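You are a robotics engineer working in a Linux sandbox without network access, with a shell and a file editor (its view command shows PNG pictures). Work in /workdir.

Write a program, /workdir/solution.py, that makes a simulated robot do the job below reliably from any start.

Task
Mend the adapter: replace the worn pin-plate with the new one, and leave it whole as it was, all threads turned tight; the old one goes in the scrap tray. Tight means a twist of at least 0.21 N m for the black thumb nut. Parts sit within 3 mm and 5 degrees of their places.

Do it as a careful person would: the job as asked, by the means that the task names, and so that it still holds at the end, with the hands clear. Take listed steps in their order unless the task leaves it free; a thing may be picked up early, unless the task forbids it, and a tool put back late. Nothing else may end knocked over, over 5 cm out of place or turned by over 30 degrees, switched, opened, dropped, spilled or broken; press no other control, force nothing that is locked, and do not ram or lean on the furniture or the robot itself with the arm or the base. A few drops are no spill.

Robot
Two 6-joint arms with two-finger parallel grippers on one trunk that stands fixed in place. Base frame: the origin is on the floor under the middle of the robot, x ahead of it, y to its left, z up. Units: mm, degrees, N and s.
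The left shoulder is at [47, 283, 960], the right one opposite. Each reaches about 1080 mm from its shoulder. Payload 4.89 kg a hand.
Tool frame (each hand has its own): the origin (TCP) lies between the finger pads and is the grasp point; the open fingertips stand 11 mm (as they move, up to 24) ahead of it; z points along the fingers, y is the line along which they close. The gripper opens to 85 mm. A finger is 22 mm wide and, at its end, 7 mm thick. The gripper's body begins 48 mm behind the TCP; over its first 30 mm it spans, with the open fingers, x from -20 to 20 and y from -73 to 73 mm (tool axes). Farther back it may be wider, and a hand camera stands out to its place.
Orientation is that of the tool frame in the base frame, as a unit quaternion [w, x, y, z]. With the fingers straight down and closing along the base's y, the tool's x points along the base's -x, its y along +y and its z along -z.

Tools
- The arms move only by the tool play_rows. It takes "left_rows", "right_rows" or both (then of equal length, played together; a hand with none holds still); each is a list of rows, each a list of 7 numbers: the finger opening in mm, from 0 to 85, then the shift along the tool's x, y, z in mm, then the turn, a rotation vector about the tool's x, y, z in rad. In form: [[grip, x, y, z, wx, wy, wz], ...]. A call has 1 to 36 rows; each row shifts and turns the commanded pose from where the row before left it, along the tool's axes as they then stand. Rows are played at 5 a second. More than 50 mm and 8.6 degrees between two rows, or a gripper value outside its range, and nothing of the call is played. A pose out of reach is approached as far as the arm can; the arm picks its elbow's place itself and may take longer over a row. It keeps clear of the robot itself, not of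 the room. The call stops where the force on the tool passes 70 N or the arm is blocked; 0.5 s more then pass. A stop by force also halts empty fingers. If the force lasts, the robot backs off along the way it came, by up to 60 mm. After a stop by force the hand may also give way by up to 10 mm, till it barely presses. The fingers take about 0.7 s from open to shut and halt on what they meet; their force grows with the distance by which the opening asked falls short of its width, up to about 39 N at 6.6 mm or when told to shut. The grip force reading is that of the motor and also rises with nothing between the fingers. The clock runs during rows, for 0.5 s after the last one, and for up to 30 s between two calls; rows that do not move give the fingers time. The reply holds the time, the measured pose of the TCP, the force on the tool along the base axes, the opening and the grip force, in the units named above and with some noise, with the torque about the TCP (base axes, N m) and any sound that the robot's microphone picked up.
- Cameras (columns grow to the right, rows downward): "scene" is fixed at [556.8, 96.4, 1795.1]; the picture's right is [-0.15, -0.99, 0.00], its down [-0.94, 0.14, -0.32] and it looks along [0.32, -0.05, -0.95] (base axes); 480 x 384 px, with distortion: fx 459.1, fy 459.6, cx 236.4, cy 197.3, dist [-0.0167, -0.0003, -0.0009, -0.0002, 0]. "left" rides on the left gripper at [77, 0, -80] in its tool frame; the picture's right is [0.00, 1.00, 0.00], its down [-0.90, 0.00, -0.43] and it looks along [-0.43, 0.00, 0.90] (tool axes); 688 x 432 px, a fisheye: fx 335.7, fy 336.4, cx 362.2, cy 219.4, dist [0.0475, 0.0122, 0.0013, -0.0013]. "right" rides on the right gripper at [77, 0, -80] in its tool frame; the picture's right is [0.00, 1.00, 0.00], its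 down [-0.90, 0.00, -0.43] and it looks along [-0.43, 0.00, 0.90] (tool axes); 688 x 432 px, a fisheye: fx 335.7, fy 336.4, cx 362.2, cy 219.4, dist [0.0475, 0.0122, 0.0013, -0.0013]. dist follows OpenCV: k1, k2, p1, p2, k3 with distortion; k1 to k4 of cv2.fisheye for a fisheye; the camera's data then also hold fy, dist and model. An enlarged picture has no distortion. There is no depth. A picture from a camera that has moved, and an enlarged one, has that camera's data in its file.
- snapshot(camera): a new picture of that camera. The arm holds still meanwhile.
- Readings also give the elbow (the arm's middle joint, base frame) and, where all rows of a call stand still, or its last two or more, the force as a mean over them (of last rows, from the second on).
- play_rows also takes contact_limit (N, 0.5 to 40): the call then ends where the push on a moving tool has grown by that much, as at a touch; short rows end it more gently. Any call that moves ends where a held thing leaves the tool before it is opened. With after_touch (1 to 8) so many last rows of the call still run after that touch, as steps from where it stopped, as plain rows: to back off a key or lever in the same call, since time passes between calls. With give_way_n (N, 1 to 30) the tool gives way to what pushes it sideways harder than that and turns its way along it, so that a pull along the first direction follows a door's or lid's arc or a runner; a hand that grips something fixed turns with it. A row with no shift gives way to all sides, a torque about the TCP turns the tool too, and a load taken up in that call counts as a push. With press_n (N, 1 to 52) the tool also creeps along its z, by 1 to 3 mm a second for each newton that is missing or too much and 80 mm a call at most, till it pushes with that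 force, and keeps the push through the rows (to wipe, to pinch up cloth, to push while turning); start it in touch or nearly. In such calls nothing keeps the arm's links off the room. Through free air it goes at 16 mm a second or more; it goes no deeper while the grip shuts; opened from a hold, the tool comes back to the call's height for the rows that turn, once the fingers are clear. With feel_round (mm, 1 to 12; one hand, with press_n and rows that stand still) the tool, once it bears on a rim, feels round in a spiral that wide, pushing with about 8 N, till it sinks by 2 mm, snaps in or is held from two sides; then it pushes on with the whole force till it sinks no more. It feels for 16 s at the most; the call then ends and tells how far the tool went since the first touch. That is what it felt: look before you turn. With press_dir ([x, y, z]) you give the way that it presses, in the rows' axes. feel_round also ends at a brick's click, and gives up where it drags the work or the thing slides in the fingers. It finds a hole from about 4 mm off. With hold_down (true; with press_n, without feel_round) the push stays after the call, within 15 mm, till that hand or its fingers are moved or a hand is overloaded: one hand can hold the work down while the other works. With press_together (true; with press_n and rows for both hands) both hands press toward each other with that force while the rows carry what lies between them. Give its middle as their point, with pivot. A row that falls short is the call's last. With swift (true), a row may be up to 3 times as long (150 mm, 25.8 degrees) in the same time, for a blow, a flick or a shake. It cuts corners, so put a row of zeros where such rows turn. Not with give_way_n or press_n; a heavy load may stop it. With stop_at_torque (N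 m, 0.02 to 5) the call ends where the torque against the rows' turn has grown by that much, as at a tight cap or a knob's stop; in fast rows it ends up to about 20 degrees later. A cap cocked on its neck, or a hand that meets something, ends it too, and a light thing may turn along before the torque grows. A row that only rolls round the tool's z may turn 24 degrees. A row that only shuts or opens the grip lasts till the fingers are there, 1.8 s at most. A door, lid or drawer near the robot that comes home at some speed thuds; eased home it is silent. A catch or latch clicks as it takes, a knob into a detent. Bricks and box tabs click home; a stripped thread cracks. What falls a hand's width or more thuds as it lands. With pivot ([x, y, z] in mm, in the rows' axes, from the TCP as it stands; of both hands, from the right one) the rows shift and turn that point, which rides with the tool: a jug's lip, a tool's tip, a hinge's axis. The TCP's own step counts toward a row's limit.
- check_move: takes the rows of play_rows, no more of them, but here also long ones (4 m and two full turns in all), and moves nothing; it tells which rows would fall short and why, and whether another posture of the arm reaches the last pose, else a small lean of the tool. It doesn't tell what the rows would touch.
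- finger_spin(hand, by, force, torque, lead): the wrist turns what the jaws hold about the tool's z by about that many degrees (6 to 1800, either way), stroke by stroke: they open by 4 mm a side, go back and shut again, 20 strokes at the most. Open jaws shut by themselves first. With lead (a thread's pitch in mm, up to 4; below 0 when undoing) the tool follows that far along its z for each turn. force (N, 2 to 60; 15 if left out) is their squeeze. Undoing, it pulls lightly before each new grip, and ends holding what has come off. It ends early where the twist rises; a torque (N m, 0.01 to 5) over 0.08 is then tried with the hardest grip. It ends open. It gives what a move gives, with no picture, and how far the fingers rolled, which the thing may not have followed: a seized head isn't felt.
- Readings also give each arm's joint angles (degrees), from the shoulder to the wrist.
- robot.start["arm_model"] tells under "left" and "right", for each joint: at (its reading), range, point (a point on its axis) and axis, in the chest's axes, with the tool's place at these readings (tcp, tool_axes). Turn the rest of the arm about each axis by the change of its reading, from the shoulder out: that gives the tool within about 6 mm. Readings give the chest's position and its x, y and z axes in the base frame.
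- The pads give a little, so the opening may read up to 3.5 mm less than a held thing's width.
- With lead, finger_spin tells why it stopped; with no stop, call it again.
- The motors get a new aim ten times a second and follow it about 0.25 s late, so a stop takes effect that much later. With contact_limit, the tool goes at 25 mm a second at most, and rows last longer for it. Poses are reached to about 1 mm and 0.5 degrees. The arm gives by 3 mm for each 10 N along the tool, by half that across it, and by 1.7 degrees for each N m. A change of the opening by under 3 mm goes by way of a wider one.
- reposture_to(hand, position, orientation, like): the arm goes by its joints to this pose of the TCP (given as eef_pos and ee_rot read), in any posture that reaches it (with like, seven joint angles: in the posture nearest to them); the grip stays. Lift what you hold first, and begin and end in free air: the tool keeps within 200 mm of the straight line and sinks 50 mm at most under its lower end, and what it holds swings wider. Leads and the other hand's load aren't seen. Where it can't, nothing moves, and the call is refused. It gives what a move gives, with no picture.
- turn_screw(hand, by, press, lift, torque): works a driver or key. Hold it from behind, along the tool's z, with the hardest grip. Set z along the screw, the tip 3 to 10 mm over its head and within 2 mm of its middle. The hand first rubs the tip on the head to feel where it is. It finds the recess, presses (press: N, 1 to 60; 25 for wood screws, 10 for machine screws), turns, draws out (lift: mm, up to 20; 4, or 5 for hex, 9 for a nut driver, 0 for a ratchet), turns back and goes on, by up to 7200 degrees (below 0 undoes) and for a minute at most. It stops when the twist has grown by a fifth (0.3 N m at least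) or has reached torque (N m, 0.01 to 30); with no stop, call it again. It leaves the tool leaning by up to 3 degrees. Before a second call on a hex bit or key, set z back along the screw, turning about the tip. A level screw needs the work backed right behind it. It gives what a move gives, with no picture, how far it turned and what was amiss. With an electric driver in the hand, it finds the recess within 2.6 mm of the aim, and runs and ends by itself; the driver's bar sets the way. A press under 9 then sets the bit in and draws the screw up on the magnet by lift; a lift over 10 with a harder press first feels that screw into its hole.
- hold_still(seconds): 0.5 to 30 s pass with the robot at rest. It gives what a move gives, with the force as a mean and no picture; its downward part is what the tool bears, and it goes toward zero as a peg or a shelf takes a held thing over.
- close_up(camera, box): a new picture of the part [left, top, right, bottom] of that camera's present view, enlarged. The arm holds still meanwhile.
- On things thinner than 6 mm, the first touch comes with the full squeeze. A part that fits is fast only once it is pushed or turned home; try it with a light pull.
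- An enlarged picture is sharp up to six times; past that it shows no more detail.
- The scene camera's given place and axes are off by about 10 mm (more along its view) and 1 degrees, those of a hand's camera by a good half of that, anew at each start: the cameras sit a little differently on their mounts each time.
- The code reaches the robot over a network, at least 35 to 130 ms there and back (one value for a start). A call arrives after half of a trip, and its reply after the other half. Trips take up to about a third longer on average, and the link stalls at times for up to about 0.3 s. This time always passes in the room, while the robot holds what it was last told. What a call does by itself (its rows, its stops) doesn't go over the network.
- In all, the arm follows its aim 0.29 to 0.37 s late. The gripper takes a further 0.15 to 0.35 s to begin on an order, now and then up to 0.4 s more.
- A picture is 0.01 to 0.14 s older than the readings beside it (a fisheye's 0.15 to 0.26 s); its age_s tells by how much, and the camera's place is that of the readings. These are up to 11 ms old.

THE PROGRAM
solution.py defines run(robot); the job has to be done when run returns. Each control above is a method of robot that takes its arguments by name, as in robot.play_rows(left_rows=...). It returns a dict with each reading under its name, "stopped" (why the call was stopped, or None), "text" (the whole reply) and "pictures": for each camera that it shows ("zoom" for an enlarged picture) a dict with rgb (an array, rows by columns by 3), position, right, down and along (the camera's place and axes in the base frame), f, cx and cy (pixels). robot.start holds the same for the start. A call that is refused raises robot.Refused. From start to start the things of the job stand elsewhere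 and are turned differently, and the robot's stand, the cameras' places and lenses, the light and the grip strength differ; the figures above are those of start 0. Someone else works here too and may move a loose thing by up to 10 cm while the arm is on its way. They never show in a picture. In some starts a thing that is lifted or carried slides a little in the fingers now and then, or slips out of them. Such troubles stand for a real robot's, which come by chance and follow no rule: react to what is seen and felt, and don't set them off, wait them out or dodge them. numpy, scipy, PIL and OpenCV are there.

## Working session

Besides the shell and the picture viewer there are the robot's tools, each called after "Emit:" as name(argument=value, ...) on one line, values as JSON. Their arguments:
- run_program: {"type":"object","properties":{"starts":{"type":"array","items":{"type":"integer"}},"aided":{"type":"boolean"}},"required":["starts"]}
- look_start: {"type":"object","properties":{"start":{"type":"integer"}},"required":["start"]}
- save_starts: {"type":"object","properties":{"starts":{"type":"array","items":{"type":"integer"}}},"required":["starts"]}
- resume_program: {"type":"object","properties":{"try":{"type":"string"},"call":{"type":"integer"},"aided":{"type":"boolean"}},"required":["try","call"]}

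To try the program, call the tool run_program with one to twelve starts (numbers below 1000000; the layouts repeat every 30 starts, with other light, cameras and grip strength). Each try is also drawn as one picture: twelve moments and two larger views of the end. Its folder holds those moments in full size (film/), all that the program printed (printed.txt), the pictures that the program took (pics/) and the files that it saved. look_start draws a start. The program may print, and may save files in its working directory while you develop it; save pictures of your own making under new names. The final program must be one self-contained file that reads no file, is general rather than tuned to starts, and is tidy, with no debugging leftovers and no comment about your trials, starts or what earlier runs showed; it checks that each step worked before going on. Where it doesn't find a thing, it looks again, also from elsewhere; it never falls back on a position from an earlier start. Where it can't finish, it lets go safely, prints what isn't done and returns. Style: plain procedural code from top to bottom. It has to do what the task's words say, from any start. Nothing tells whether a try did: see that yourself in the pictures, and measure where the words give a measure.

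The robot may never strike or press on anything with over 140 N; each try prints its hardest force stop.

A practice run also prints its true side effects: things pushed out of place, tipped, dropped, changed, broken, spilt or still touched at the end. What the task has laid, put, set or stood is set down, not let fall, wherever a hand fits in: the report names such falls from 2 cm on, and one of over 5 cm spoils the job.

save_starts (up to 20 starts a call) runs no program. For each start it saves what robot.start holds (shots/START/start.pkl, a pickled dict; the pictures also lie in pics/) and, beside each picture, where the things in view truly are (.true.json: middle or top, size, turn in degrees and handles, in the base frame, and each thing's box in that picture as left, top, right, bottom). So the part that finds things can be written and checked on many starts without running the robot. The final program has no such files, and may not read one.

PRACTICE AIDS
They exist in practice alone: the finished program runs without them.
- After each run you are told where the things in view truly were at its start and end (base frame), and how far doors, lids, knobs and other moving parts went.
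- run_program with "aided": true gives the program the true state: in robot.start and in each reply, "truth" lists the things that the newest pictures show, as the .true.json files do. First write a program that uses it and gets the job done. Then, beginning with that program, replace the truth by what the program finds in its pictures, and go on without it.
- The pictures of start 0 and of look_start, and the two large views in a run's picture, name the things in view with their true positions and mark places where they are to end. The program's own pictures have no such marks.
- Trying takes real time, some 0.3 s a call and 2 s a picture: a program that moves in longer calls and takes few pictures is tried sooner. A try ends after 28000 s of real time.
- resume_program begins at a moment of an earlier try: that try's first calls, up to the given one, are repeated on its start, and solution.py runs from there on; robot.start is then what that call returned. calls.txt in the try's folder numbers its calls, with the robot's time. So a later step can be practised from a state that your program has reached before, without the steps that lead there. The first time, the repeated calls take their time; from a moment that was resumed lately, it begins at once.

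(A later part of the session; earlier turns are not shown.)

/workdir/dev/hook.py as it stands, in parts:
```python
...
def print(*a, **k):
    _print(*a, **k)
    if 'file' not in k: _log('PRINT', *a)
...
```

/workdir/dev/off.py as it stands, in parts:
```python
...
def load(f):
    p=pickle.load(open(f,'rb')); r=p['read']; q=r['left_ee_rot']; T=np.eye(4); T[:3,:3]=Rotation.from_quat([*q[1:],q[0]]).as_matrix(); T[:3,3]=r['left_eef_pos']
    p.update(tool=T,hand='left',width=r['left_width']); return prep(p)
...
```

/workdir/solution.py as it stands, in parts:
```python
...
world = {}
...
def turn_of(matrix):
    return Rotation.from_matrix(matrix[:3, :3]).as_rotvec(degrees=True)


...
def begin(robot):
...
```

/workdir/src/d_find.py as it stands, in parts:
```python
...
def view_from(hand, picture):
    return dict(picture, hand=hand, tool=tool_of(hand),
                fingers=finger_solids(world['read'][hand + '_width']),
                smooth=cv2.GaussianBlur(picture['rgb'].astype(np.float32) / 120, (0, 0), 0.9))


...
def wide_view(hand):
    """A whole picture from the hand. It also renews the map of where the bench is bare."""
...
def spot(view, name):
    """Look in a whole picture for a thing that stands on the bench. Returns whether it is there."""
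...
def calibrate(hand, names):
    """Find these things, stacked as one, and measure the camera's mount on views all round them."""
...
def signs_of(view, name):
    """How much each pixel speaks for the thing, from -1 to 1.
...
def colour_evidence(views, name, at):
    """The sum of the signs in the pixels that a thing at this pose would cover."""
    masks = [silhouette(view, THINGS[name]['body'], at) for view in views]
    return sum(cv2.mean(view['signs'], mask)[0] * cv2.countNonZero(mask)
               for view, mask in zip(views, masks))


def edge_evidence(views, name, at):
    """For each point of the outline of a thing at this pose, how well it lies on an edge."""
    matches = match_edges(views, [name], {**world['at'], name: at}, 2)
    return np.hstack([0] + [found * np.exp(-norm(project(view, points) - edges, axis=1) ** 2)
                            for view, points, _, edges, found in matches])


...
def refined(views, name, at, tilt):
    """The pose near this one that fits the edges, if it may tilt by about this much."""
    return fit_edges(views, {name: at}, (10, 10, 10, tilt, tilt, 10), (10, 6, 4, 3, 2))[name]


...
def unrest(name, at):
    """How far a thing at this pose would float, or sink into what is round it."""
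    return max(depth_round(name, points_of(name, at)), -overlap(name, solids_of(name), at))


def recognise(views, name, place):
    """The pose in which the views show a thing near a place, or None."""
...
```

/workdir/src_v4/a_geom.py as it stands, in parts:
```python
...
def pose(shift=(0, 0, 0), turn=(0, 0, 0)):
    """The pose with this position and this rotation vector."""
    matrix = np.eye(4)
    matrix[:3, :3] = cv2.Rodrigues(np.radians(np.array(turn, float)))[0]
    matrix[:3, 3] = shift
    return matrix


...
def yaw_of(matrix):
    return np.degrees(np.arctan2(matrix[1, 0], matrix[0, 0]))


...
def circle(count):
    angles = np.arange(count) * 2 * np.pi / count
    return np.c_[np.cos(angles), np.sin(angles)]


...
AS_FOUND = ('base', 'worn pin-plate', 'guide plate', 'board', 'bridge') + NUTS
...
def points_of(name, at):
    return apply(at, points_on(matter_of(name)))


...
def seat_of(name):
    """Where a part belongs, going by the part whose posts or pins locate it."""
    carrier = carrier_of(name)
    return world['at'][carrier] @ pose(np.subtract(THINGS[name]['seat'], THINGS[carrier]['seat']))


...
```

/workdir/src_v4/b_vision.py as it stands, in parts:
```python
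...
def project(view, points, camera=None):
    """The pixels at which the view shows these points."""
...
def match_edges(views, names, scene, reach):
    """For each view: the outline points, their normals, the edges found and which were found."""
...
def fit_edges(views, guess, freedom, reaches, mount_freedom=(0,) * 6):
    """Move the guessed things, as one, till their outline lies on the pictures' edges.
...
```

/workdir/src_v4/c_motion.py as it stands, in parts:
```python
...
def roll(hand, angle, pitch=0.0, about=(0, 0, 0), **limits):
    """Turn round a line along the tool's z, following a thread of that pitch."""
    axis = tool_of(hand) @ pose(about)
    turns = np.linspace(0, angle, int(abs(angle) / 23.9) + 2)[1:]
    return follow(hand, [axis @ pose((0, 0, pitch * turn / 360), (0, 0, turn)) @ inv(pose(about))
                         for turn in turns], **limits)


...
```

View /workdir/runs/020_start39/film.png

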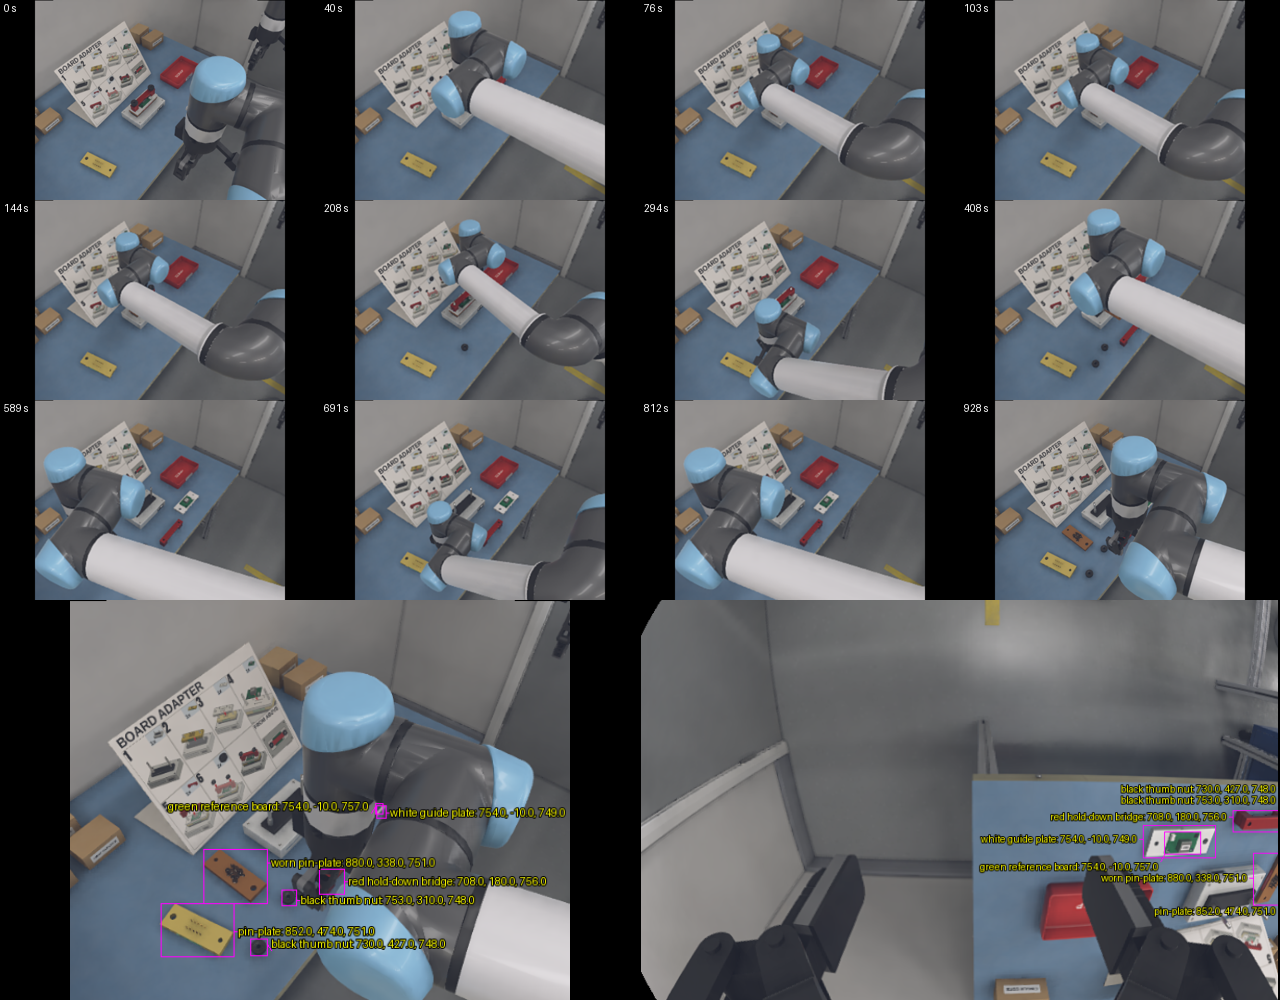

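View /workdir/runs/020_start34/film.png

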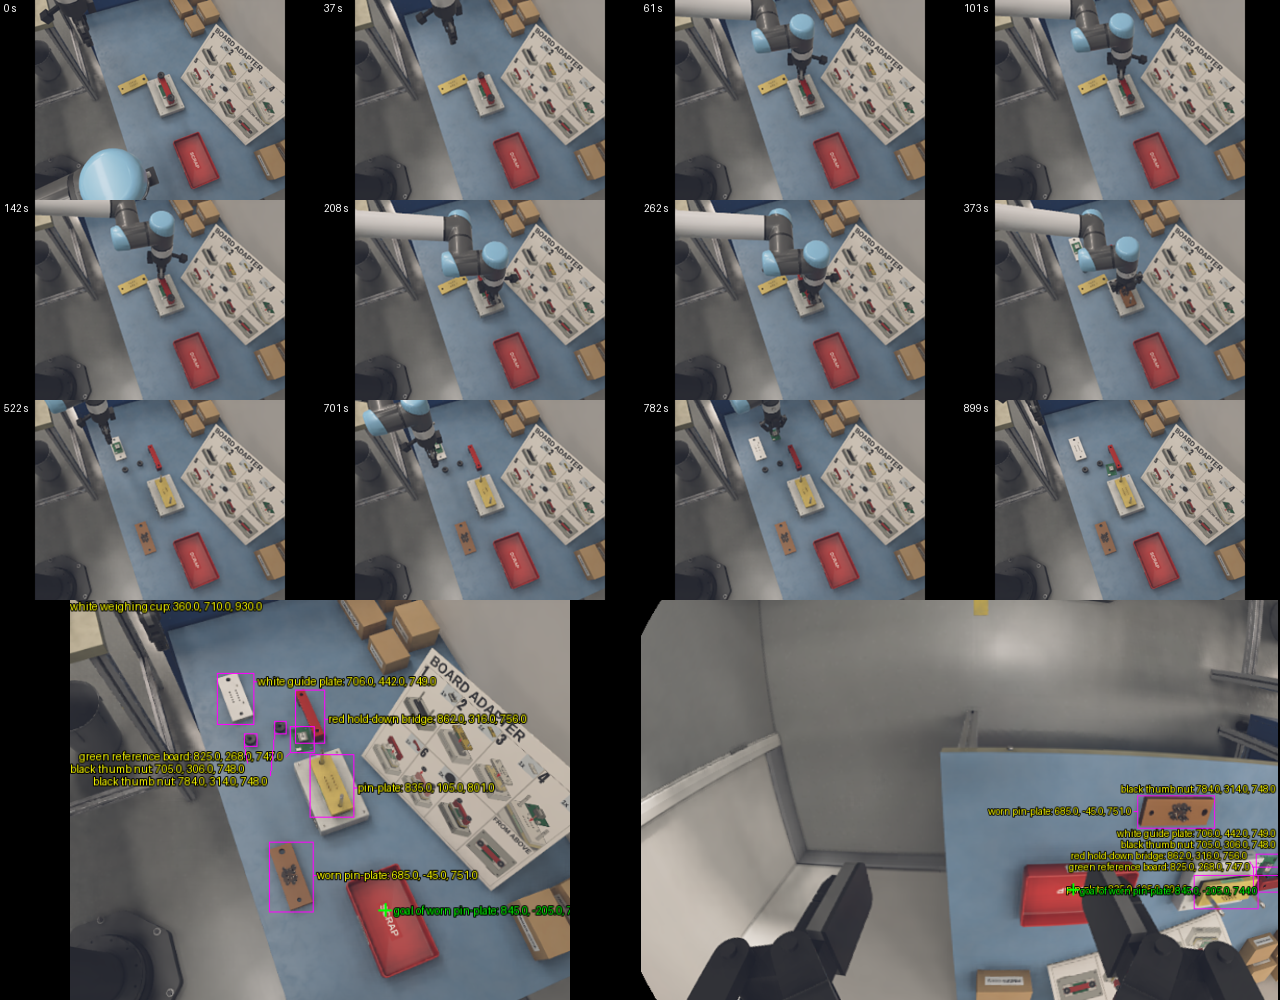

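```bash
cd /workdir; ls runs/020_start39 runs/020_start39/pics | head -60; ls runs/020_start34/pics | wc -l; head -30 runs/020_start39/calls.txt; cat dev/hook.py; cat dev/mont.py
```

```text
runs/020_start39:
calls.txt
film
film.png
pics
printed.txt
solution.py

runs/020_start39/pics:
000_left.json
000_left.png
000_right.json
000_right.png
000_scene.json
000_scene.png
004_left.json
004_left.png
007_left.json
007_left.png
008_zoom.json
008_zoom.png
010_left.json
010_left.png
012_zoom.json
012_zoom.png
014_left.json
014_left.png
015_zoom.json
015_zoom.png
018_left.json
018_left.png
019_zoom.json
019_zoom.png
022_left.json
022_left.png
025_left.json
025_left.png
029_zoom.json
029_zoom.png
030_zoom.json
030_zoom.png
091_zoom.json
091_zoom.png
092_left.json
092_left.png
101_zoom.json
101_zoom.png
103_zoom.json
103_zoom.png
163_zoom.json
163_zoom.png
164_left.json
164_left.png
173_zoom.json
173_zoom.png
174_zoom.json
174_zoom.png
183_zoom.json
183_zoom.png
184_left.json
232
1 3.8 s play_rows
2 7.8 s play_rows
3 7.8 s snapshot
4 13.9 s play_rows
5 14.0 s snapshot
6 14.4 s close_up
7 18.8 s play_rows
8 18.9 s snapshot
9 19.4 s close_up
10 22.3 s play_rows
11 22.4 s snapshot
12 23.1 s close_up
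13 28.1 s play_rows
14 28.2 s snapshot
15 28.9 s close_up
16 33.8 s play_rows
17 33.9 s snapshot
18 39.5 s play_rows
19 39.6 s snapshot
20 42.2 s check_move
21 46.2 s play_rows
22 46.3 s close_up
23 46.7 s close_up
24 48.1 s play_rows
25 50.7 s play_rows
26 52.0 s play_rows
27 53.4 s play_rows
28 56.2 s play_rows
29 57.6 s play_rows
30 59.3 s play_rows


# ======== development hook
import pickle as _pk, time as _tm, base64 as _b64, zlib as _zl, sys as _sys
np.set_printoptions(suppress=True, precision=2, linewidth=200)
_G = dict(n=0, pic=0, step=0, t0=_tm.time(), truth={}, log=[], depth=0)
def _log(*a):
    with open('log.txt', 'a') as f: print('%4d %6.1f' % (_G['n'], world.get('read', {}).get('time', 0)), *a, file=f)
def _show(T): return np.r_[T[:3, 3], turn_of(T @ pose(turn=(0, 0, -yaw_of(T))))[:2], yaw_of(T)].round(2)
_print = print
def print(*a, **k):
    _print(*a, **k)
    if 'file' not in k: _log('PRINT', *a)
_call = call
def _maybe_drop(k):
    h = 'right' if 'right_rows' in k else 'left'
    if not _DROPS or h not in world['held']: return
    if 'plan' not in _G:
        _G['rng'] = np.random.default_rng(int(world['mount']['left'][:3, 3].sum() * 1e5) % 100003)
        _G['plan'] = set(_G['rng'].choice(_DROPS['steps'], _DROPS['n'], replace=False).tolist()); _log('DROPPLAN', _G['plan'])
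    if _G['step'] in _G['plan']:
        _G['plan'].discard(_G['step']); rows = k[h + '_rows']; i = _DROPS.get('row', _G['rng'].integers(max(1, len(rows) - 2)))
        k[h + '_rows'] = rows[:i] + [[min(85, world['width'][h] + 14)] + r[1:] for r in rows[i:i + 3]]; _log('DROP row', i, 'of', len(rows))
def call(control, **k):
    if _tm.time() - _G['t0'] > 4200 or world['read'].get('time', 0) > 2600: _log('GUARD'); raise SystemExit
    if control == 'play_rows' and _sys._getframe(2).f_code.co_name == 'travel': _maybe_drop(k)
    r = _call(control, **k); _G['n'] += 1
    for t in r.get('truth', []):
        if 'centre' in t: _G['truth'].setdefault(t['name'], [])
    if 'truth' in r: _G['last'] = r['truth']
    if control in ('play_rows', 'hold_still'):
        h = 'right' if 'right_rows' in k else 'left'
        extra = [l for l in r['text'].split('\n') if not l.startswith(('left', 'right', 'chest', 'time'))]
        _log('  ', _sys._getframe(2).f_code.co_name, _sys._getframe(3).f_code.co_name, h[0], len(k.get(h + '_rows', [])), r[h + '_eef_pos'], coordinates(h, tool_of(h))[3:6].round(1), 'q', r[h + '_joint angles'][6], 'F', r[h + '_ft_force'], 'Mz', r[h + '_moment'][2], 'w', r[h + '_width'], *[e[:400] for e in extra])
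    if control == 'check_move' and 'fall short' in r['text']: _log('   check:', r['text'][:100])
    return r
def _overlay(view, guess, tag):
    im = cv2.convertScaleAbs(view['rgb'][..., ::-1].copy(), alpha=1.2)
    if guess:
        for v, P, n, e, f in match_edges([view], list(guess), {**world['at'], **guess}, 2):
            for (x, y), ok in zip(project(v, P), f): cv2.circle(im, (int(x * 16), int(y * 16)), 20, (0, 255, 0) if ok else (255, 0, 255), -1, cv2.LINE_AA, 4)
    cv2.putText(im, tag, (5, 25), 0, 0.7, (0, 255, 255), 2)
    return im
_TN = {'base': 'adapter base', 'worn pin-plate': 'worn pin-plate', 'new pin-plate': 'pin-plate', 'guide plate': 'white guide plate', 'board': 'green reference board', 'bridge': 'red hold-down bridge', 'first nut': 'black thumb nut', 'second nut': 'black thumb nut', 'scrap tray': 'scrap tray'}
_best = best_fit
def best_fit(view, guesses, freedom, *a, **k):
    guesses = list(guesses); q, fit_ = _best(view, guesses, freedom, *a, **k); _G['pic'] += 1
    who = _sys._getframe(1).f_code.co_name; name = next(iter(fit_), '-'); tag = '%03d %s %s %.2f' % (_G['pic'], who, name, q)
    tr = [(t['centre'], t['yaw'], t['tilt']) for t in _G.get('last', []) if t['name'] == _TN.get(name) and 'centre' in t]
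    _log('FIT', tag, len(guesses), _show(fit_[name]) if fit_ else '', 'd', _show(inv(guesses[0][name]) @ fit_[name]) if fit_ else '', *tr)
    cv2.imwrite('f%03d.jpg' % _G['pic'], _overlay(view, fit_, tag))
    v = {k: x for k, x in view.items() if k not in ('smooth', 'fingers', 'rgb')}; v['png'] = cv2.imencode('.png', view['rgb'])[1]; v['width'] = world['read'][view['hand'] + '_width']
    _pk.dump(dict(view=v, guesses=guesses, freedom=freedom, world=_state(False), truth=_G.get('last')), open('f%03d.pkl' % _G['pic'], 'wb'))
    return q, fit_
def _pack(view):
    v = {k: x for k, x in view.items() if k not in ('smooth', 'fingers', 'rgb')}; v['png'] = cv2.imencode('.png', view['rgb'])[1]; v['width'] = world['read'][view['hand'] + '_width']; return v
_recognise = recognise
def recognise(views, name, place):
    _G['pic'] += 1; t0 = _tm.time()
    _pk.dump(dict(views=[_pack(v) for v in views], name=name, place=place, world=_state(False), truth=_G.get('last')), open('x%03d.pkl' % _G['pic'], 'wb'))
    at = _recognise(views, name, place); ok = at is not None
    g = {name: at} if ok else {}
    tr = [(t['centre'], t['yaw'], t['tilt']) for t in _G.get('last', []) if t['name'] == _TN.get(name) and 'centre' in t]
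    _log('EXAMINE %03d' % _G['pic'], name, place, ok, *((apply(at, middle_of(name)), 'yaw %.0f tilt %.0f e %.2f' % (yaw_of(at), tilt_of(at), edge_evidence(views, name, at).mean())) if ok else ()), *tr, '%.0fs' % (_tm.time() - t0))
    cv2.imwrite('x%03d.jpg' % _G['pic'], np.hstack([_overlay(v, g, name) for v in views[:2]]))
    return at
def _state(full=True):
    s = {k: v for k, v in world.items() if k not in ('robot', 'read', 'lens') and (full or k != 'bare')}
    if full:
        s['lens'] = {h: dict(p, rgb=np.zeros_like(p['rgb'])) for h, p in world['lens'].items()}
        s['read'] = {k: v for k, v in world['read'].items() if k != 'pictures'}
    return s
def _step(f):
    def g(*a, **k):
        if _G['depth']: return f(*a, **k)
        _G['step'] += 1
        if _G['step'] < _FROM: return
        if _G['step'] > _UNTIL: raise SystemExit
        _log('STEP', _G['step'], f.__name__, *[x for x in a if isinstance(x, str)], 'wall %.0f' % (_tm.time() - _G['t0']))
        _pk.dump(_state(), open('state%02d.pkl' % _G['step'], 'wb'))
        _G['depth'] += 1
        try: return f(*a, **k)
        finally: _G['depth'] -= 1
    return g
for _n in ('survey', 'bring', 'inspect', 'clear_away'):
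    if _n in globals(): globals()[_n] = _step(globals()[_n])
_begin = begin
def begin(robot):
    if not _STATE: return _begin(robot)
    _G['n'], s = min(((n, _pk.loads(_zl.decompress(_b64.b64decode(s)))) for n, s in _STATE), key=lambda p: norm(np.subtract(p[1]['read']['left_eef_pos'], robot.start['left_eef_pos'])) + norm(np.subtract(p[1]['read']['right_eef_pos'], robot.start['right_eef_pos'])))
    world.update(s, robot=robot); world['read'].update(robot.start)
_run = run
def run(robot):
    try: _run(robot)
    except SystemExit: pass
    _log('END wall %.0f' % (_tm.time() - _G['t0']))
import sys,cv2,numpy as np
def mont(files,cols,out,scale=1.0):
    ims=[cv2.imread(f) if isinstance(f,str) else f for f in files]
    ims=[cv2.resize(i,None,fx=scale,fy=scale,interpolation=cv2.INTER_AREA if scale<1 else cv2.INTER_CUBIC) for i in ims]
    h=max(i.shape[0] for i in ims);w=max(i.shape[1] for i in ims)
    rows=(len(ims)+cols-1)//cols
    M=np.zeros((rows*h,cols*w,3),np.uint8)
    for k,i in enumerate(ims):
        M[(k//cols)*h:(k//cols)*h+i.shape[0],(k%cols)*w:(k%cols)*w+i.shape[1]]=i
    cv2.imwrite(out,M)
if __name__=='__main__':
    mont(sys.argv[4:],int(sys.argv[2]),sys.argv[1],float(sys.argv[3]))
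```

```bash
cd /workdir && ls runs/020_start34/pics/*.png | sed 's/.*\///' | tr '\n' ' '; cat runs/020_start34/pics/004_left.json; sed -n 225,420p runs/020_start34/calls.txt | awk '{printf "%s:%s:%s ",$1,$2,substr($4,1,5)}'
```

```text
000_left.png 000_right.png 000_scene.png 004_left.png 007_left.png 008_zoom.png 010_left.png 011_zoom.png 014_left.png 015_zoom.png 018_left.png 019_zoom.png 022_left.png 025_left.png 029_zoom.png 030_zoom.png 091_zoom.png 092_left.png 102_zoom.png 103_zoom.png 156_zoom.png 157_left.png 166_zoom.png 167_zoom.png 175_zoom.png 176_left.png 184_zoom.png 185_zoom.png 194_zoom.png 195_left.png 203_zoom.png 204_zoom.png 213_zoom.png 214_left.png 223_zoom.png 230_zoom.png 231_zoom.png 237_zoom.png 240_zoom.png 244_zoom.png 257_left.png 260_left.png 263_left.png 266_left.png 270_left.png 273_left.png 276_left.png 279_left.png 283_left.png 286_left.png 289_left.png 292_left.png 295_left.png 299_left.png 302_left.png 305_left.png 308_left.png 311_left.png 315_left.png 318_left.png 321_left.png 324_left.png 327_left.png 330_left.png 334_left.png 337_left.png 340_left.png 343_left.png 346_left.png 349_left.png 353_left.png 356_left.png 359_left.png 362_left.png 365_left.png 368_left.png 372_zoom.png 373_zoom.png 379_zoom.png 380_left.png 382_zoom.png 383_left.png 385_zoom.png 386_left.png 388_zoom.png 389_left.png 392_zoom.png 393_left.png 395_zoom.png 396_left.png 399_left.png 401_zoom.png 402_left.png 404_zoom.png 405_left.png 407_zoom.png 408_left.png 411_zoom.png 412_left.png 414_zoom.png 415_left.png 420_left.png 423_left.png 426_left.png 429_left.png 433_zoom.png 436_left.png 439_left.png 442_left.png 445_left.png 448_zoom.png 451_left.png 454_left.png 458_left.png 461_left.png 464_zoom.png {"position": [672.3, 278.1, 1109.8], "right": [0.0004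, 1.0, -0.0013], "down": [0.9021, 0.0002, 0.4315], "along": [0.4315, -0.0014, -0.9021], "f": 335.7, "cx": 362.2, "cy": 219.4, "fy": 336.4, "dist": [0.0475, 0.0122, 0.0013, -0.0013], "model": "fisheye", "age_s": 0.169}225:493.8:check 226:496.7:play_ 227:496.8:snaps 228:497.3:check 229:500.1:play_ 230:500.1:snaps 231:500.7:check 232:503.8:play_ 233:503.9:snaps 234:504.4:check 235:507.5:play_ 236:507.6:snaps 237:519.2:check 238:522.2:play_ 239:522.2:snaps 240:522.9:check 241:525.8:play_ 242:525.9:snaps 243:526.4:check 244:529.5:play_ 245:529.6:snaps 246:530.2:check 247:533.3:play_ 248:533.4:snaps 249:545.7:check 250:548.6:play_ 251:548.7:snaps 252:549.4:check 253:552.3:play_ 254:552.4:snaps 255:553.0:check 256:556.1:play_ 257:556.2:snaps 258:556.6:check 259:559.8:play_ 260:559.8:snaps 261:571.8:check 262:574.6:play_ 263:574.7:snaps 264:575.3:check 265:578.2:play_ 266:578.3:snaps 267:578.8:check 268:581.9:play_ 269:582.0:snaps 270:582.5:check 271:585.6:play_ 272:585.7:snaps 273:597.7:check 274:600.4:play_ 275:600.5:snaps 276:601.1:check 277:603.8:play_ 278:603.9:snaps 279:604.4:check 280:607.5:play_ 281:607.6:snaps 282:608.1:check 283:611.3:play_ 284:611.3:snaps 285:623.9:check 286:626.8:play_ 287:626.9:snaps 288:627.5:check 289:630.3:play_ 290:630.4:snaps 291:630.9:check 292:634.0:play_ 293:634.1:snaps 294:634.6:check 295:637.7:play_ 296:637.8:snaps 297:650.0:check 298:653.0:play_ 299:653.0:snaps 300:653.6:check 301:656.4:play_ 302:656.5:snaps 303:657.0:check 304:660.1:play_ 305:660.2:snaps 306:660.8:check 307:664.0:play_ 308:664.0:snaps 309:675.9:check 310:678.7:play_ 311:678.7:snaps 312:679.3:check 313:682.2:play_ 314:682.3:snaps 315:682.9:check 316:686.0:play_ 317:686.1:snaps 318:686.6:check 319:689.7:play_ 320:689.8:snaps 321:700.7:check 322:705.8:play_ 323:705.9:close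 324:706.1:close 325:707.5:play_ 326:710.0:play_ 327:711.8:play_ 328:713.7:play_ 329:719.9:play_ 330:720.0:close 331:720.1:snaps 332:727.2:play_ 333:727.3:close 334:727.4:snaps 335:731.3:play_ 336:731.4:close 337:731.5:snaps 338:735.3:play_ 339:735.4:close 340:735.5:snaps 341:741.4:play_ 342:741.5:close 343:741.6:snaps 344:748.3:play_ 345:748.4:close 346:748.5:snaps 347:756.8:play_ 348:758.4:play_ 349:758.5:snaps 350:766.2:play_ 351:766.2:close 352:766.4:snaps 353:771.2:play_ 354:771.3:close 355:771.4:snaps 356:776.4:play_ 357:776.5:close 358:776.6:snaps 359:782.5:play_ 360:782.5:close 361:782.6:snaps 362:786.5:play_ 363:786.6:close 364:786.7:snaps 365:792.0:play_ 366:793.9:play_ 367:794.0:check 368:799.1:play_ 369:799.2:snaps 370:799.9:check 371:802.9:play_ 372:802.9:snaps 373:803.5:check 374:806.7:play_ 375:806.8:snaps 376:807.4:check 377:810.5:play_ 378:810.6:snaps 379:822.7:check 380:827.8:play_ 381:827.9:close 382:828.1:check 383:832.6:play_ 384:832.7:snaps 385:833.3:check 386:836.2:play_ 387:836.3:snaps 388:836.8:check 389:839.9:play_ 390:840.0:snaps 391:840.4:check 392:843.6:play_ 393:843.6:snaps 394:854.7:check 395:859.7:play_ 396:859.7:close 397:859.9:check 398:864.5:play_ 399:864.5:snaps 400:865.1:check 401:868.0:play_ 402:868.1:snaps 403:868.7:check 404:871.8:play_ 405:871.9:snaps 406:872.4:check 407:875.5:play_ 408:875.6:snaps 409:887.0:check 410:891.9:play_ 411:892.0:close 412:896.7:play_ 413:898.8:play_ 
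```

```bash
cd /workdir && P=runs/020_start34/pics; python dev/mont.py /tmp/m1.png 3 0.75 $P/257_left.png $P/260_left.png $P/372_zoom.png $P/373_zoom.png $P/379_zoom.png $P/380_left.png $P/383_left.png $P/386_left.png $P/433_zoom.png $P/436_left.png $P/448_zoom.png $P/464_zoom.png
```

```text
(no output)
```

View /tmp/m1.png

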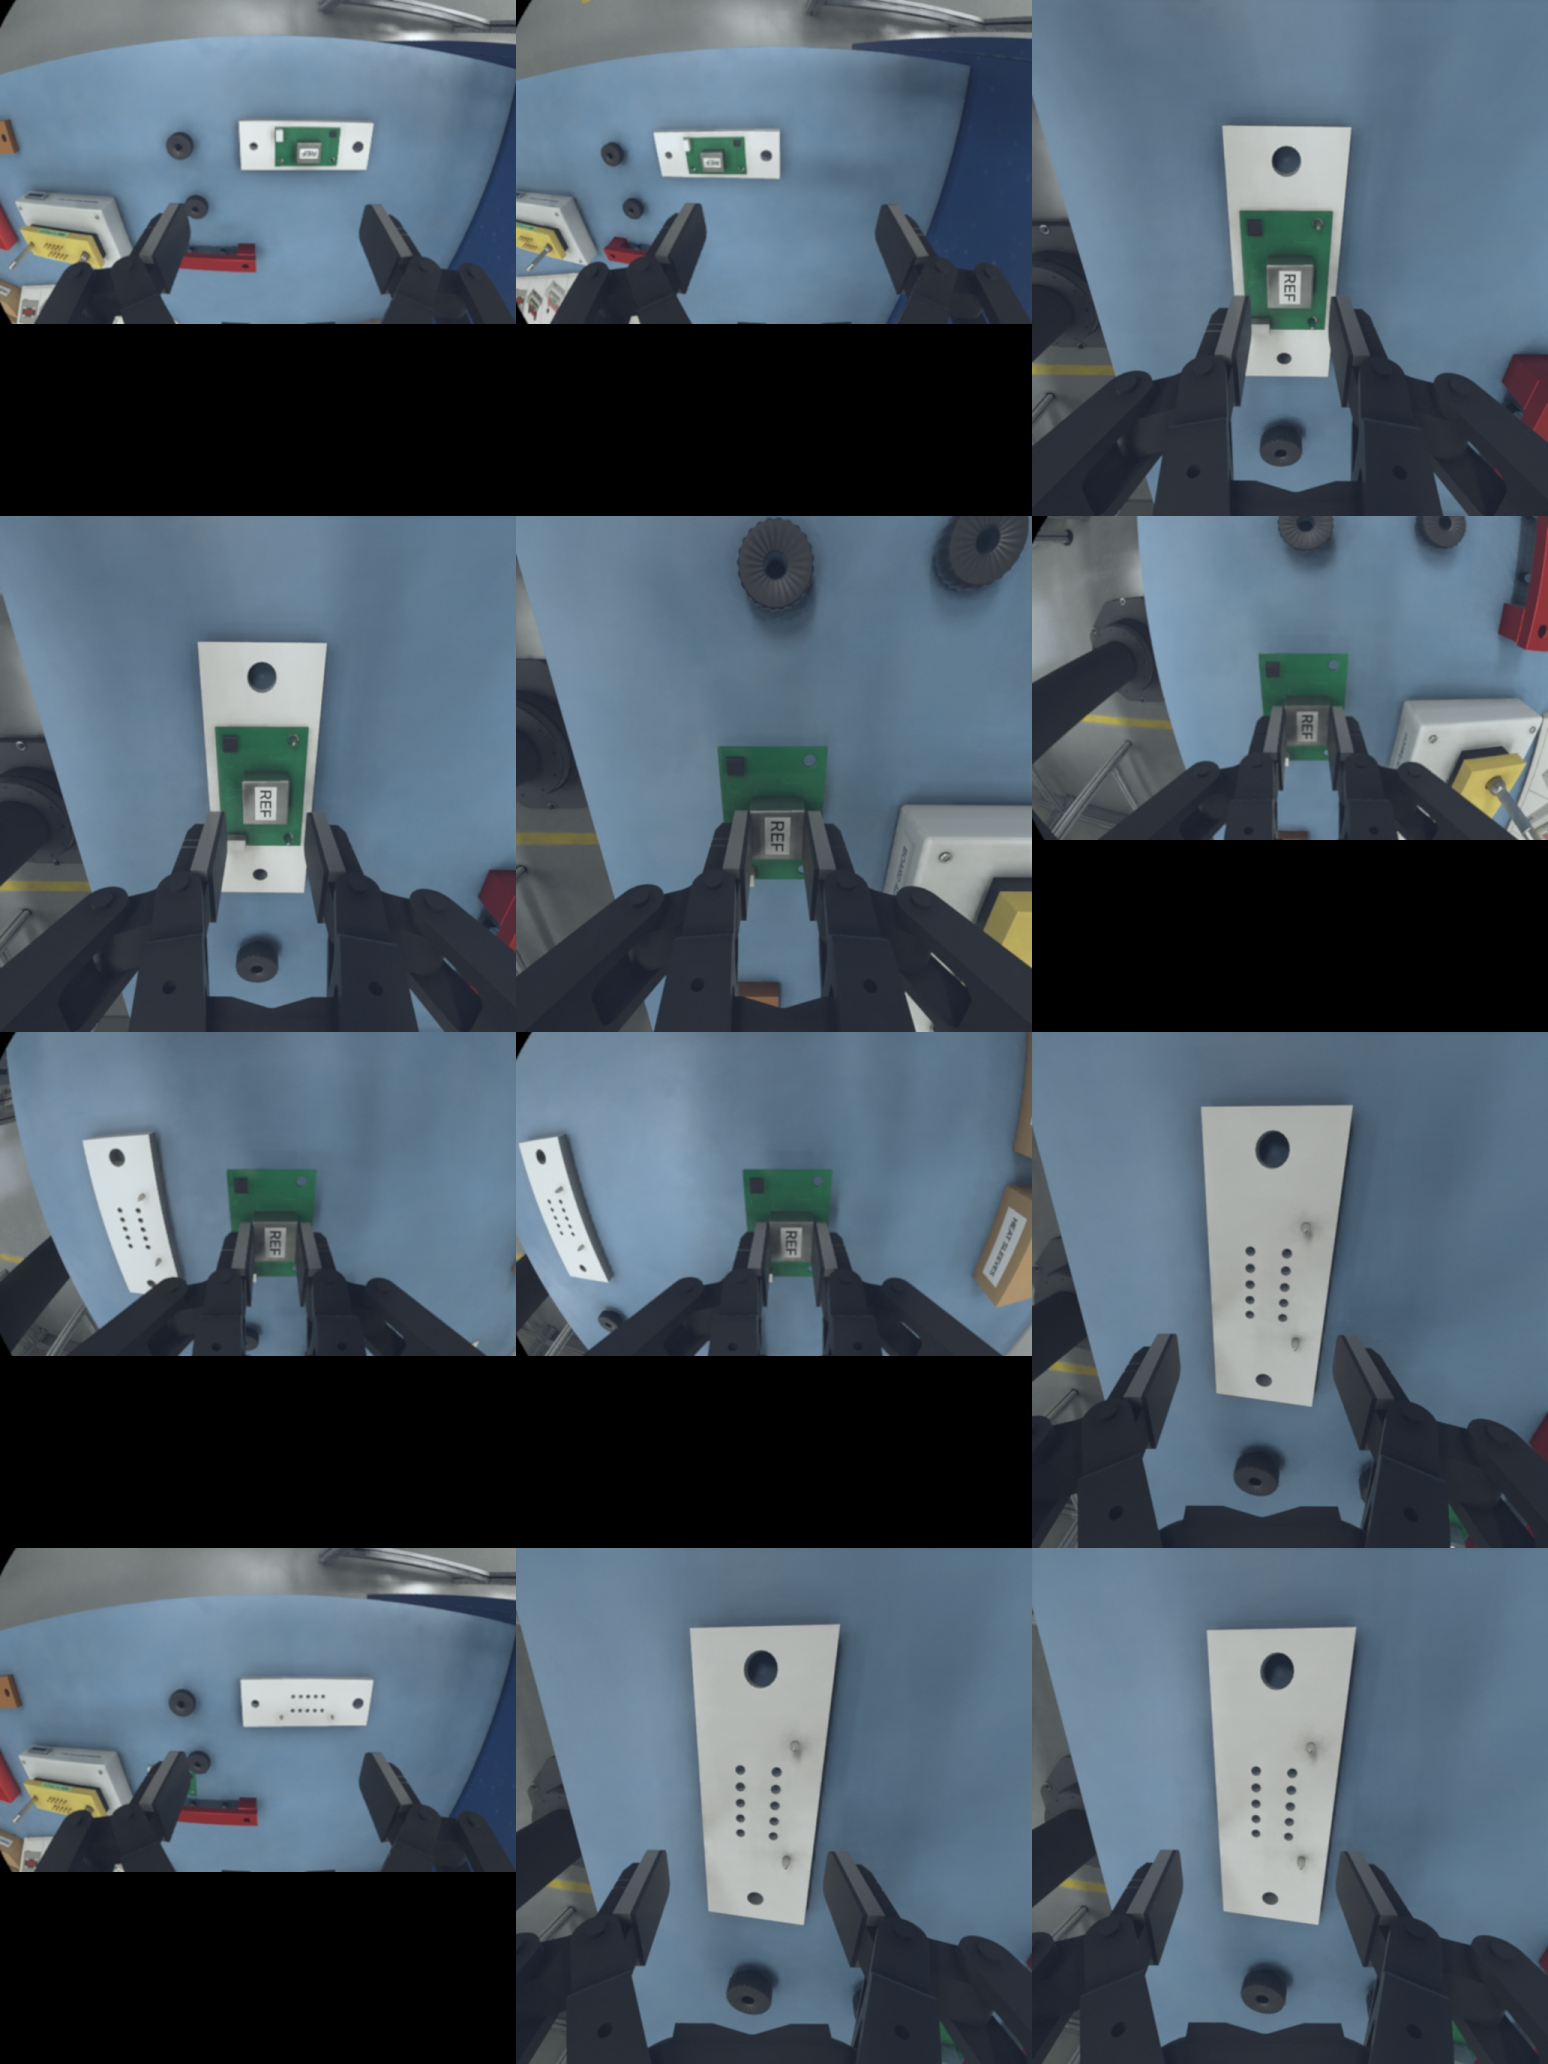

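```bash
cd /workdir && ls dev shots | head -80; cat dev/t13.py; python - <<'E'
import pickle,glob,numpy as np
exec(open('solution.py').read())
class R: pass
for f in sorted(glob.glob('shots/*/start.pkl'))[:6]:
    r=R(); r.start=pickle.load(open(f,'rb')); begin(r); print(f,world['mount']['left'][:3,3].round(2),turn_of(world['mount']['left']).round(2))
E
cat runs/020_start34/pics/008_zoom.json
```

```text
dev:
base.py
base2.py
build.py
cand0.pkl
cand1.pkl
collect.py
cols.py
ed.py
final_v4.py
hook.py
label.py
labels.pkl
lg.sh
m1.png
m2.png
m3.png
meas.py
meas2.py
mont.py
mount0.pkl
mounts.pkl
mp.py
nuts.py
off.py
real.py
rec.py
rough0.pkl
rough1.pkl
sl.py
summ.py
t1.py
t10.py
t11.py
t12.py
t13.py
t14.py
t2.py
t3.py
t4.py
t5.py
t6.py
t7.py
t8.py
t9.py
xa.py
xs.py

shots:
0
1
10
11
12
13
14
15
16
17
18
19
2
20
21
22
23
24
25
26
27
28
29
3
4
5
6
7
8
9
exec(open('dev/xs.py').read())
for f in sys.argv[1:]:
    d=loadx(f); name=d['name']; t=time.time(); at=recognise(d['views'],name,d['place']); tr=truth_of(d,name)
    s='None'
    if at is not None:
        W=[dict(v,signs=signs_of(v,name)) for v in d['views']]
        s='%s yaw %.0f tilt %.0f e %.2f col %.0f'%(apply(at,(0,0,HZ[name])).round(0),yaw_of(at),tilt_of(at),edge_evidence(W,name,at).mean(),colour_evidence(W,name,at))
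    print(f[5:],name,s,'| true',tr and (tr['centre'],tr['yaw'],tr['tilt']),'%.0fs'%(time.time()-t),flush=True)
shots/0/start.pkl [ 76.5   1.  -80.1] [-20.04 -19.97  88.43]
shots/1/start.pkl [ 78.   -0.2 -79.9] [-20.06 -19.99  88.27]
shots/10/start.pkl [ 75.9   0.2 -80.2] [-20.05 -19.91  88.32]
shots/11/start.pkl [ 78.4  -0.2 -80.3] [-19.93 -19.9   88.42]
shots/12/start.pkl [ 76.1   0.4 -79.9] [-20.09 -20.    88.34]
shots/13/start.pkl [ 78.4   0.6 -80.1] [-20.02 -19.84  88.3 ]
{"position": [831.8, 178.6, 1010.7], "right": [1.0, 0.0016, 0.0064], "down": [-0.0014, -0.9027, 0.4301], "along": [0.0064, -0.4301, -0.9027], "f": 406.4, "cx": 331.8, "cy": 351.0, "age_s": 0.189}
```

Emit:
save_starts(starts=[33,34,39])

```text
shots/33: start.pkl, pics/000_scene.true.json, pics/000_right.true.json, pics/000_left.true.json
shots/34: start.pkl, pics/000_scene.true.json, pics/000_right.true.json, pics/000_left.true.json
shots/39: start.pkl, pics/000_scene.true.json, pics/000_right.true.json, pics/000_left.true.json
```

```bash
cd /workdir && cat dev/xs.py; cat dev/t12.py; cat dev/mp.py; nproc
```

```text
exec(open('dev/off.py').read())
TN = {'base': 'adapter base', 'worn pin-plate': 'worn pin-plate', 'new pin-plate': 'pin-plate', 'guide plate': 'white guide plate', 'board': 'green reference board', 'bridge': 'red hold-down bridge', 'first nut': 'black thumb nut', 'second nut': 'black thumb nut', 'scrap tray': 'scrap tray'}
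def loadx(f):
    d=pickle.load(open(f,'rb'))
    for v in d['views']: v['rgb']=cv2.imdecode(v['png'],1); prep(v)
    world.update(d['world']); return d
HZ={'worn pin-plate':11,'new pin-plate':11,'guide plate':9,'board':6.8,'bridge':16,'first nut':8,'second nut':8}
CASES='''012_start20/015 012_start20/016 015_start12/007 015_start12/010 015_start12/018 015_start12/031 015_start12/038 015_start12/081 015_start12/040 015_start12/078
015_start13/010 015_start13/014 015_start13/041 015_start13/042 015_start13/063 015_start15/007 015_start15/026 015_start19/013 015_start19/015 015_start19/029 015_start19/043 015_start19/045
015_start21/016 015_start21/018 015_start21/327 015_start22/016 015_start22/018 015_start23/019 015_start23/033 015_start23/053 015_start6/010 015_start6/016 015_start6/025 015_start6/027
015_start7/019 015_start7/043 015_start7/055 015_start7/091 015_start8/007 015_start8/010 015_start8/020 015_start8/032 015_start8/034'''.split()
def path(c): return 'runs/'+c.replace('/','/x')+'.pkl'
def truth_of(d,name):
    tr=[t for t in d['truth'] if t['name']==TN[name] and 'centre' in t and not any(o in NUTS and norm(a[:2,3]-t['centre'][:2])<8 for o,a in world['at'].items() if name in NUTS)]
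    return tr[0] if tr else None
import os
LAB=pickle.load(open('dev/labels.pkl','rb')) if os.path.exists('dev/labels.pkl') else {}
def case(c):
    d=loadx(path(c))
    if c=='015_start15/026': world['at'].update(with_riders('base',pose((834.9,105.1,739.84),(0,0,90))))
    if d['name'] in('guide plate','board'):
        for n in ('guide plate','board'):
            if n in world['at']: world['lost'][n]=world['at'].pop(n)
            world['lost'][n]=pose((*d['place'],800),(0,0,90))
    if c=='015_start7/091': LAB[c]={'first nut':pose((706.3,256.5,756),(180,0,0))}
    return d
exec(open('dev/xs.py').read())
from scipy.spatial import cKDTree
def dist(name,a,b): 
    P=np.r_[points_on(solids_of(name)),THINGS[name]['rims'][:,0]]; return max(cKDTree(apply(a,P)).query(apply(b,P))[0].max(),cKDTree(apply(b,P)).query(apply(a,P))[0].max())
def desc(V,name,f):
    if f is None: return 'None'
    W=[dict(v,signs=signs_of(v,name)) for v in V]; e=edge_evidence(V,name,f); area=sum(cv2.countNonZero(silhouette(v,THINGS[name]['body'],f)) for v in V)
    return 'fill %.2f em %.2f n %4d sup %.2f tilt %3.0f gap %4.1f'%(colour_evidence(W,name,f)/max(area,1),e.mean(),len(e),support(V,{name:f}),tilt_of(f),max(depth_round(name, points_of(name, f)), -overlap(name, solids_of(name), f)))
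for c in (CASES[int(sys.argv[1])::2] if len(sys.argv[1])==1 else sys.argv[1:]):
    d=case(c); V=d['views']
    for name,at in LAB[c].items():
        t=time.time(); f=recognise(V,name,d['place']); t=time.time()-t
        s='%-7s %-5s %3.0f d %5.1f '%(c[9:],name[:5],norm(at[:2,3]-d['place']),dist(name,f,at) if f is not None else -1)+desc(V,name,f)
        THINGS['alias']=dict(THINGS[name]); world['at']['alias']=at
        f=recognise(V,name,d['place']); print(s,'| NEG',desc(V,name,f),'%.0fs'%t,flush=True); del world['at']['alias']
        world['at'][name]=at
import sys,pickle,cv2,numpy as np
sys.path.insert(0,'dev')
from mont import mont
d=sys.argv[1]; ims=[]
for n in sys.argv[5:]:
    p=pickle.load(open(f'{d}/{n}.pkl','rb')); im=np.ascontiguousarray(p['rgb'][...,::-1]); im=cv2.convertScaleAbs(im,alpha=1.5); cv2.putText(im,n,(5,25),0,0.8,(0,255,255),2); ims.append(im)
mont(ims,int(sys.argv[3]),sys.argv[2],float(sys.argv[4]))
2
```

```bash
cd /workdir && cat dev/off.py; cat > dev/rp.py <<'E'
"""offline access to the pictures of a run without hook"""
exec(open('dev/off.py').read())
import json,glob
class _R: pass
def open_run(d):
    global RUN,GIVEN
    RUN=d; r=_R(); r.start=pickle.load(open('shots/%s/start.pkl'%d.split('start')[1],'rb')); begin(r); GIVEN=world['mount']['left'].copy()
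def pic(n,width=85):
    f=glob.glob('%s/pics/%03d_*.json'%(RUN,n))[0]; j=json.load(open(f)); j['rgb']=np.ascontiguousarray(cv2.imread(f[:-4]+'png')[...,::-1])
    C=np.eye(4); C[:3]=np.transpose([j[k] for k in ('right','down','along','position')]); T=C@inv(GIVEN); T=pose(T[:3,3],turn_of(T))
    world['read']['left_eef_pos']=T[:3,3]; world['read']['left_ee_rot']=np.roll(Rotation.from_matrix(T[:3,:3]).as_quat(),1); world['read']['left_width']=width
    return j
def view(n,width=85): return view_from('left',pic(n,width))
def feed(ns,width=85):
    """make travel and the picture calls take these pictures in turn"""
    global travel,call
    q=list(ns)
    def travel(hand,end):
        if q: pic(q[0],width)
    def call(control,**k):
        if control=='check_move': return {'text':''}
        p=pic(q.pop(0),width); return {'pictures':{'left':p,'zoom':p}}
def shw(T): return np.r_[T[:3, 3], turn_of(T @ pose(turn=(0, 0, -yaw_of(T))))[:2], yaw_of(T)].round(1)
E
cat > dev/u1.py <<'E'
exec(open('dev/rp.py').read())
open_run('runs/020_start34'); feed([4,7,8,10,11,14,15,18,19,22,25]); calibrate('left',AS_FOUND); print(shw(world['at']['base']))
spot(wide_view('left'),'scrap tray'); wide_view('left')
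b=world['bench']; at=world['at']
at['new pin-plate']=seat_of('new pin-plate'); at['worn pin-plate']=pose((685,-45,b),(0,0,90)); at['bridge']=pose((862,316,b),(0,0,90)); at['first nut']=pose((705,306,b)); at['second nut']=pose((784,314,b))
for n in ('guide plate','board'): del at[n]; world['lost'][n]=pose((706,420,800),(0,0,90))
pickle.dump({k:v for k,v in world.items() if k!='robot'},open('/tmp/w34.pkl','wb'))
V=[view(n) for n in (257,260,263,266)]
print([v['tool'][:3,3].round() for v in V])
place=V[0]['tool'][:2,3]+(30,0)
f=recognise(V,'guide plate',place); print(shw(f))
t=refined(V,'guide plate',pose((706,442,b),(0,0,91)),3); print(shw(t))
W=[dict(v,signs=signs_of(v,'guide plate')) for v in V]
for a in (f,t): e=edge_evidence(W,'guide plate',a); print(colour_evidence(W,'guide plate',a),e.mean(),len(e),unrest('guide plate',a))
cv2.imwrite('/tmp/m1.png',np.vstack([np.hstack([v['rgb'][...,::-1],np.dstack([np.uint8(127+127*v['signs'])]*3)]) for v in W]))
E
python dev/u1.py
```

```text
import pickle,sys,time,glob
for f in sorted(glob.glob('src/*.py')): exec(compile(open(f).read(),f,'exec'))
sys.path.insert(0,'dev'); from mont import mont
np.set_printoptions(suppress=True,precision=2,linewidth=200)
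M0=np.eye(4); M0[:3,:3]=Rotation.from_euler('ZXY',[90,-25.46,0],degrees=True).as_matrix(); M0[:3,3]=[77,0,-80]
world.update(mount={'left':M0.copy(),'right':M0.copy()},at={},held={},bench=740.)
RUNS=sorted(glob.glob('runs/0*/data.pkl'))
def prep(p):
    p.update(fingers=finger_solids(p['width']),smooth=cv2.GaussianBlur(p['rgb'].astype(np.float32)/120,(0,0),0.9)); return p
def data(f):
    D,TR=pickle.load(open(f,'rb')); return {k:prep(v) for k,v in D.items()},TR
def load(f):
    p=pickle.load(open(f,'rb')); r=p['read']; q=r['left_ee_rot']; T=np.eye(4); T[:3,:3]=Rotation.from_quat([*q[1:],q[0]]).as_matrix(); T[:3,3]=r['left_eef_pos']
    p.update(tool=T,hand='left',width=r['left_width']); return prep(p)
def bgr(v): return v['rgb'][...,::-1].copy()
def draw(view,guess):
    im=cv2.convertScaleAbs(bgr(view),alpha=1.2)
    for v,P,n,e,f in match_edges([view],list(guess),{**world['at'],**guess},2):
        for (x,y),ok in zip(project(v,P),f): cv2.circle(im,(int(x*16),int(y*16)),24,(0,255,0) if ok else (255,0,255),-1,cv2.LINE_AA,4)
    return im
def show(T): return np.r_[T[:3,3],turn_of(T@pose(turn=(0,0,-yaw_of(T))))[:2],yaw_of(T)]
def loadfit(f):
    d=pickle.load(open(f,'rb')); v=d['view']; v['rgb']=cv2.imdecode(v['png'],1); prep(v); world.update(d['world']); return v,d
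def fits(pattern,runs='runs/011*'):
    import re
    for r in sorted(glob.glob(runs)):
        step=0;seen=set()
        for l in open(r+'/log.txt'):
            if 'STEP' in l: step=int(l.split()[3])
            if 'FIT' in l and re.search(pattern,l) and step not in seen:
                seen.add(step); yield f"{r}/f{l.split()[3]}.pkl",step
def resid(v,name,reach=6):
    sc=world['at']; P,n=contour(v,name,sc); px=project(v,P); off,ok=nearest_edges(v,px,n,reach)
    d=(P-camera_of(v)[:3,3])@camera_of(v)[:3,2]; L=apply(inv(sc[name]),P)
    nw=(n@camera_of(v)[:3,:2].T)@sc[name][:3,:3]
    return L[ok],(off*d/v['f'])[ok],nw[ok]
[835.2 103.8 740.6   0.    0.   90. ]
[array([686., 406., 911.]), array([675., 523., 910.]), array([575., 408., 908.]), array([676., 284., 912.])]
[705.4 440.5 745.5  -0.4  11.  -90. ]
[708.1 440.2 739.1  -0.1   6.2  90.2]
33683.891430985765 0.6971375623811376 793 0.7690511075378481
34181.90037759452 0.5883651411597771 793 4.5403949476382195
```

```bash
cd /workdir && cat > dev/u2.py <<'E'
exec(open('dev/rp.py').read())
open_run('runs/020_start34'); world.update(pickle.load(open('/tmp/w34.pkl','rb'))); b=world['bench']
V=[view(n) for n in (257,260,263,266)]
n='guide plate'
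t=fit_edges(V,{n:pose((706,441,b),(0,0,91))},(5,5,0,0,0,5),(4,3,2))[n]; print(shw(t))
f=pose((705.4,440.5,745.5),(-0.4,11,0))@pose(turn=(0,0,-90))
for a in (f,t): e=edge_evidence(V,n,a); print(e.mean())
def crop(v,a):
    px=project(v,points_of(n,t)); c=px.mean(0).astype(int); x0,y0=c[0]-110,c[1]-50; S=3
    im=cv2.resize(bgr(v)[y0:y0+100,x0:x0+220],None,fx=S,fy=S,interpolation=cv2.INTER_CUBIC)
    for _,P,nn,e,ok in match_edges([v],[n],{**world['at'],n:a},2):
        for (x,y),o in zip(project(v,P),ok): cv2.circle(im,(int(((x-x0+.5)*S-.5)*16),int(((y-y0+.5)*S-.5)*16)),16,(0,255,0) if o else (255,0,255),-1,cv2.LINE_AA,4)
    return im
cv2.imwrite('/tmp/m1.png',np.vstack([np.hstack([crop(v,t),crop(v,f)]) for v in V]))
E
python dev/u2.py
```

```text
[706.6 440.3 740.6   0.    0.   90.2]
0.6929890699079121
0.6010425335652351
```

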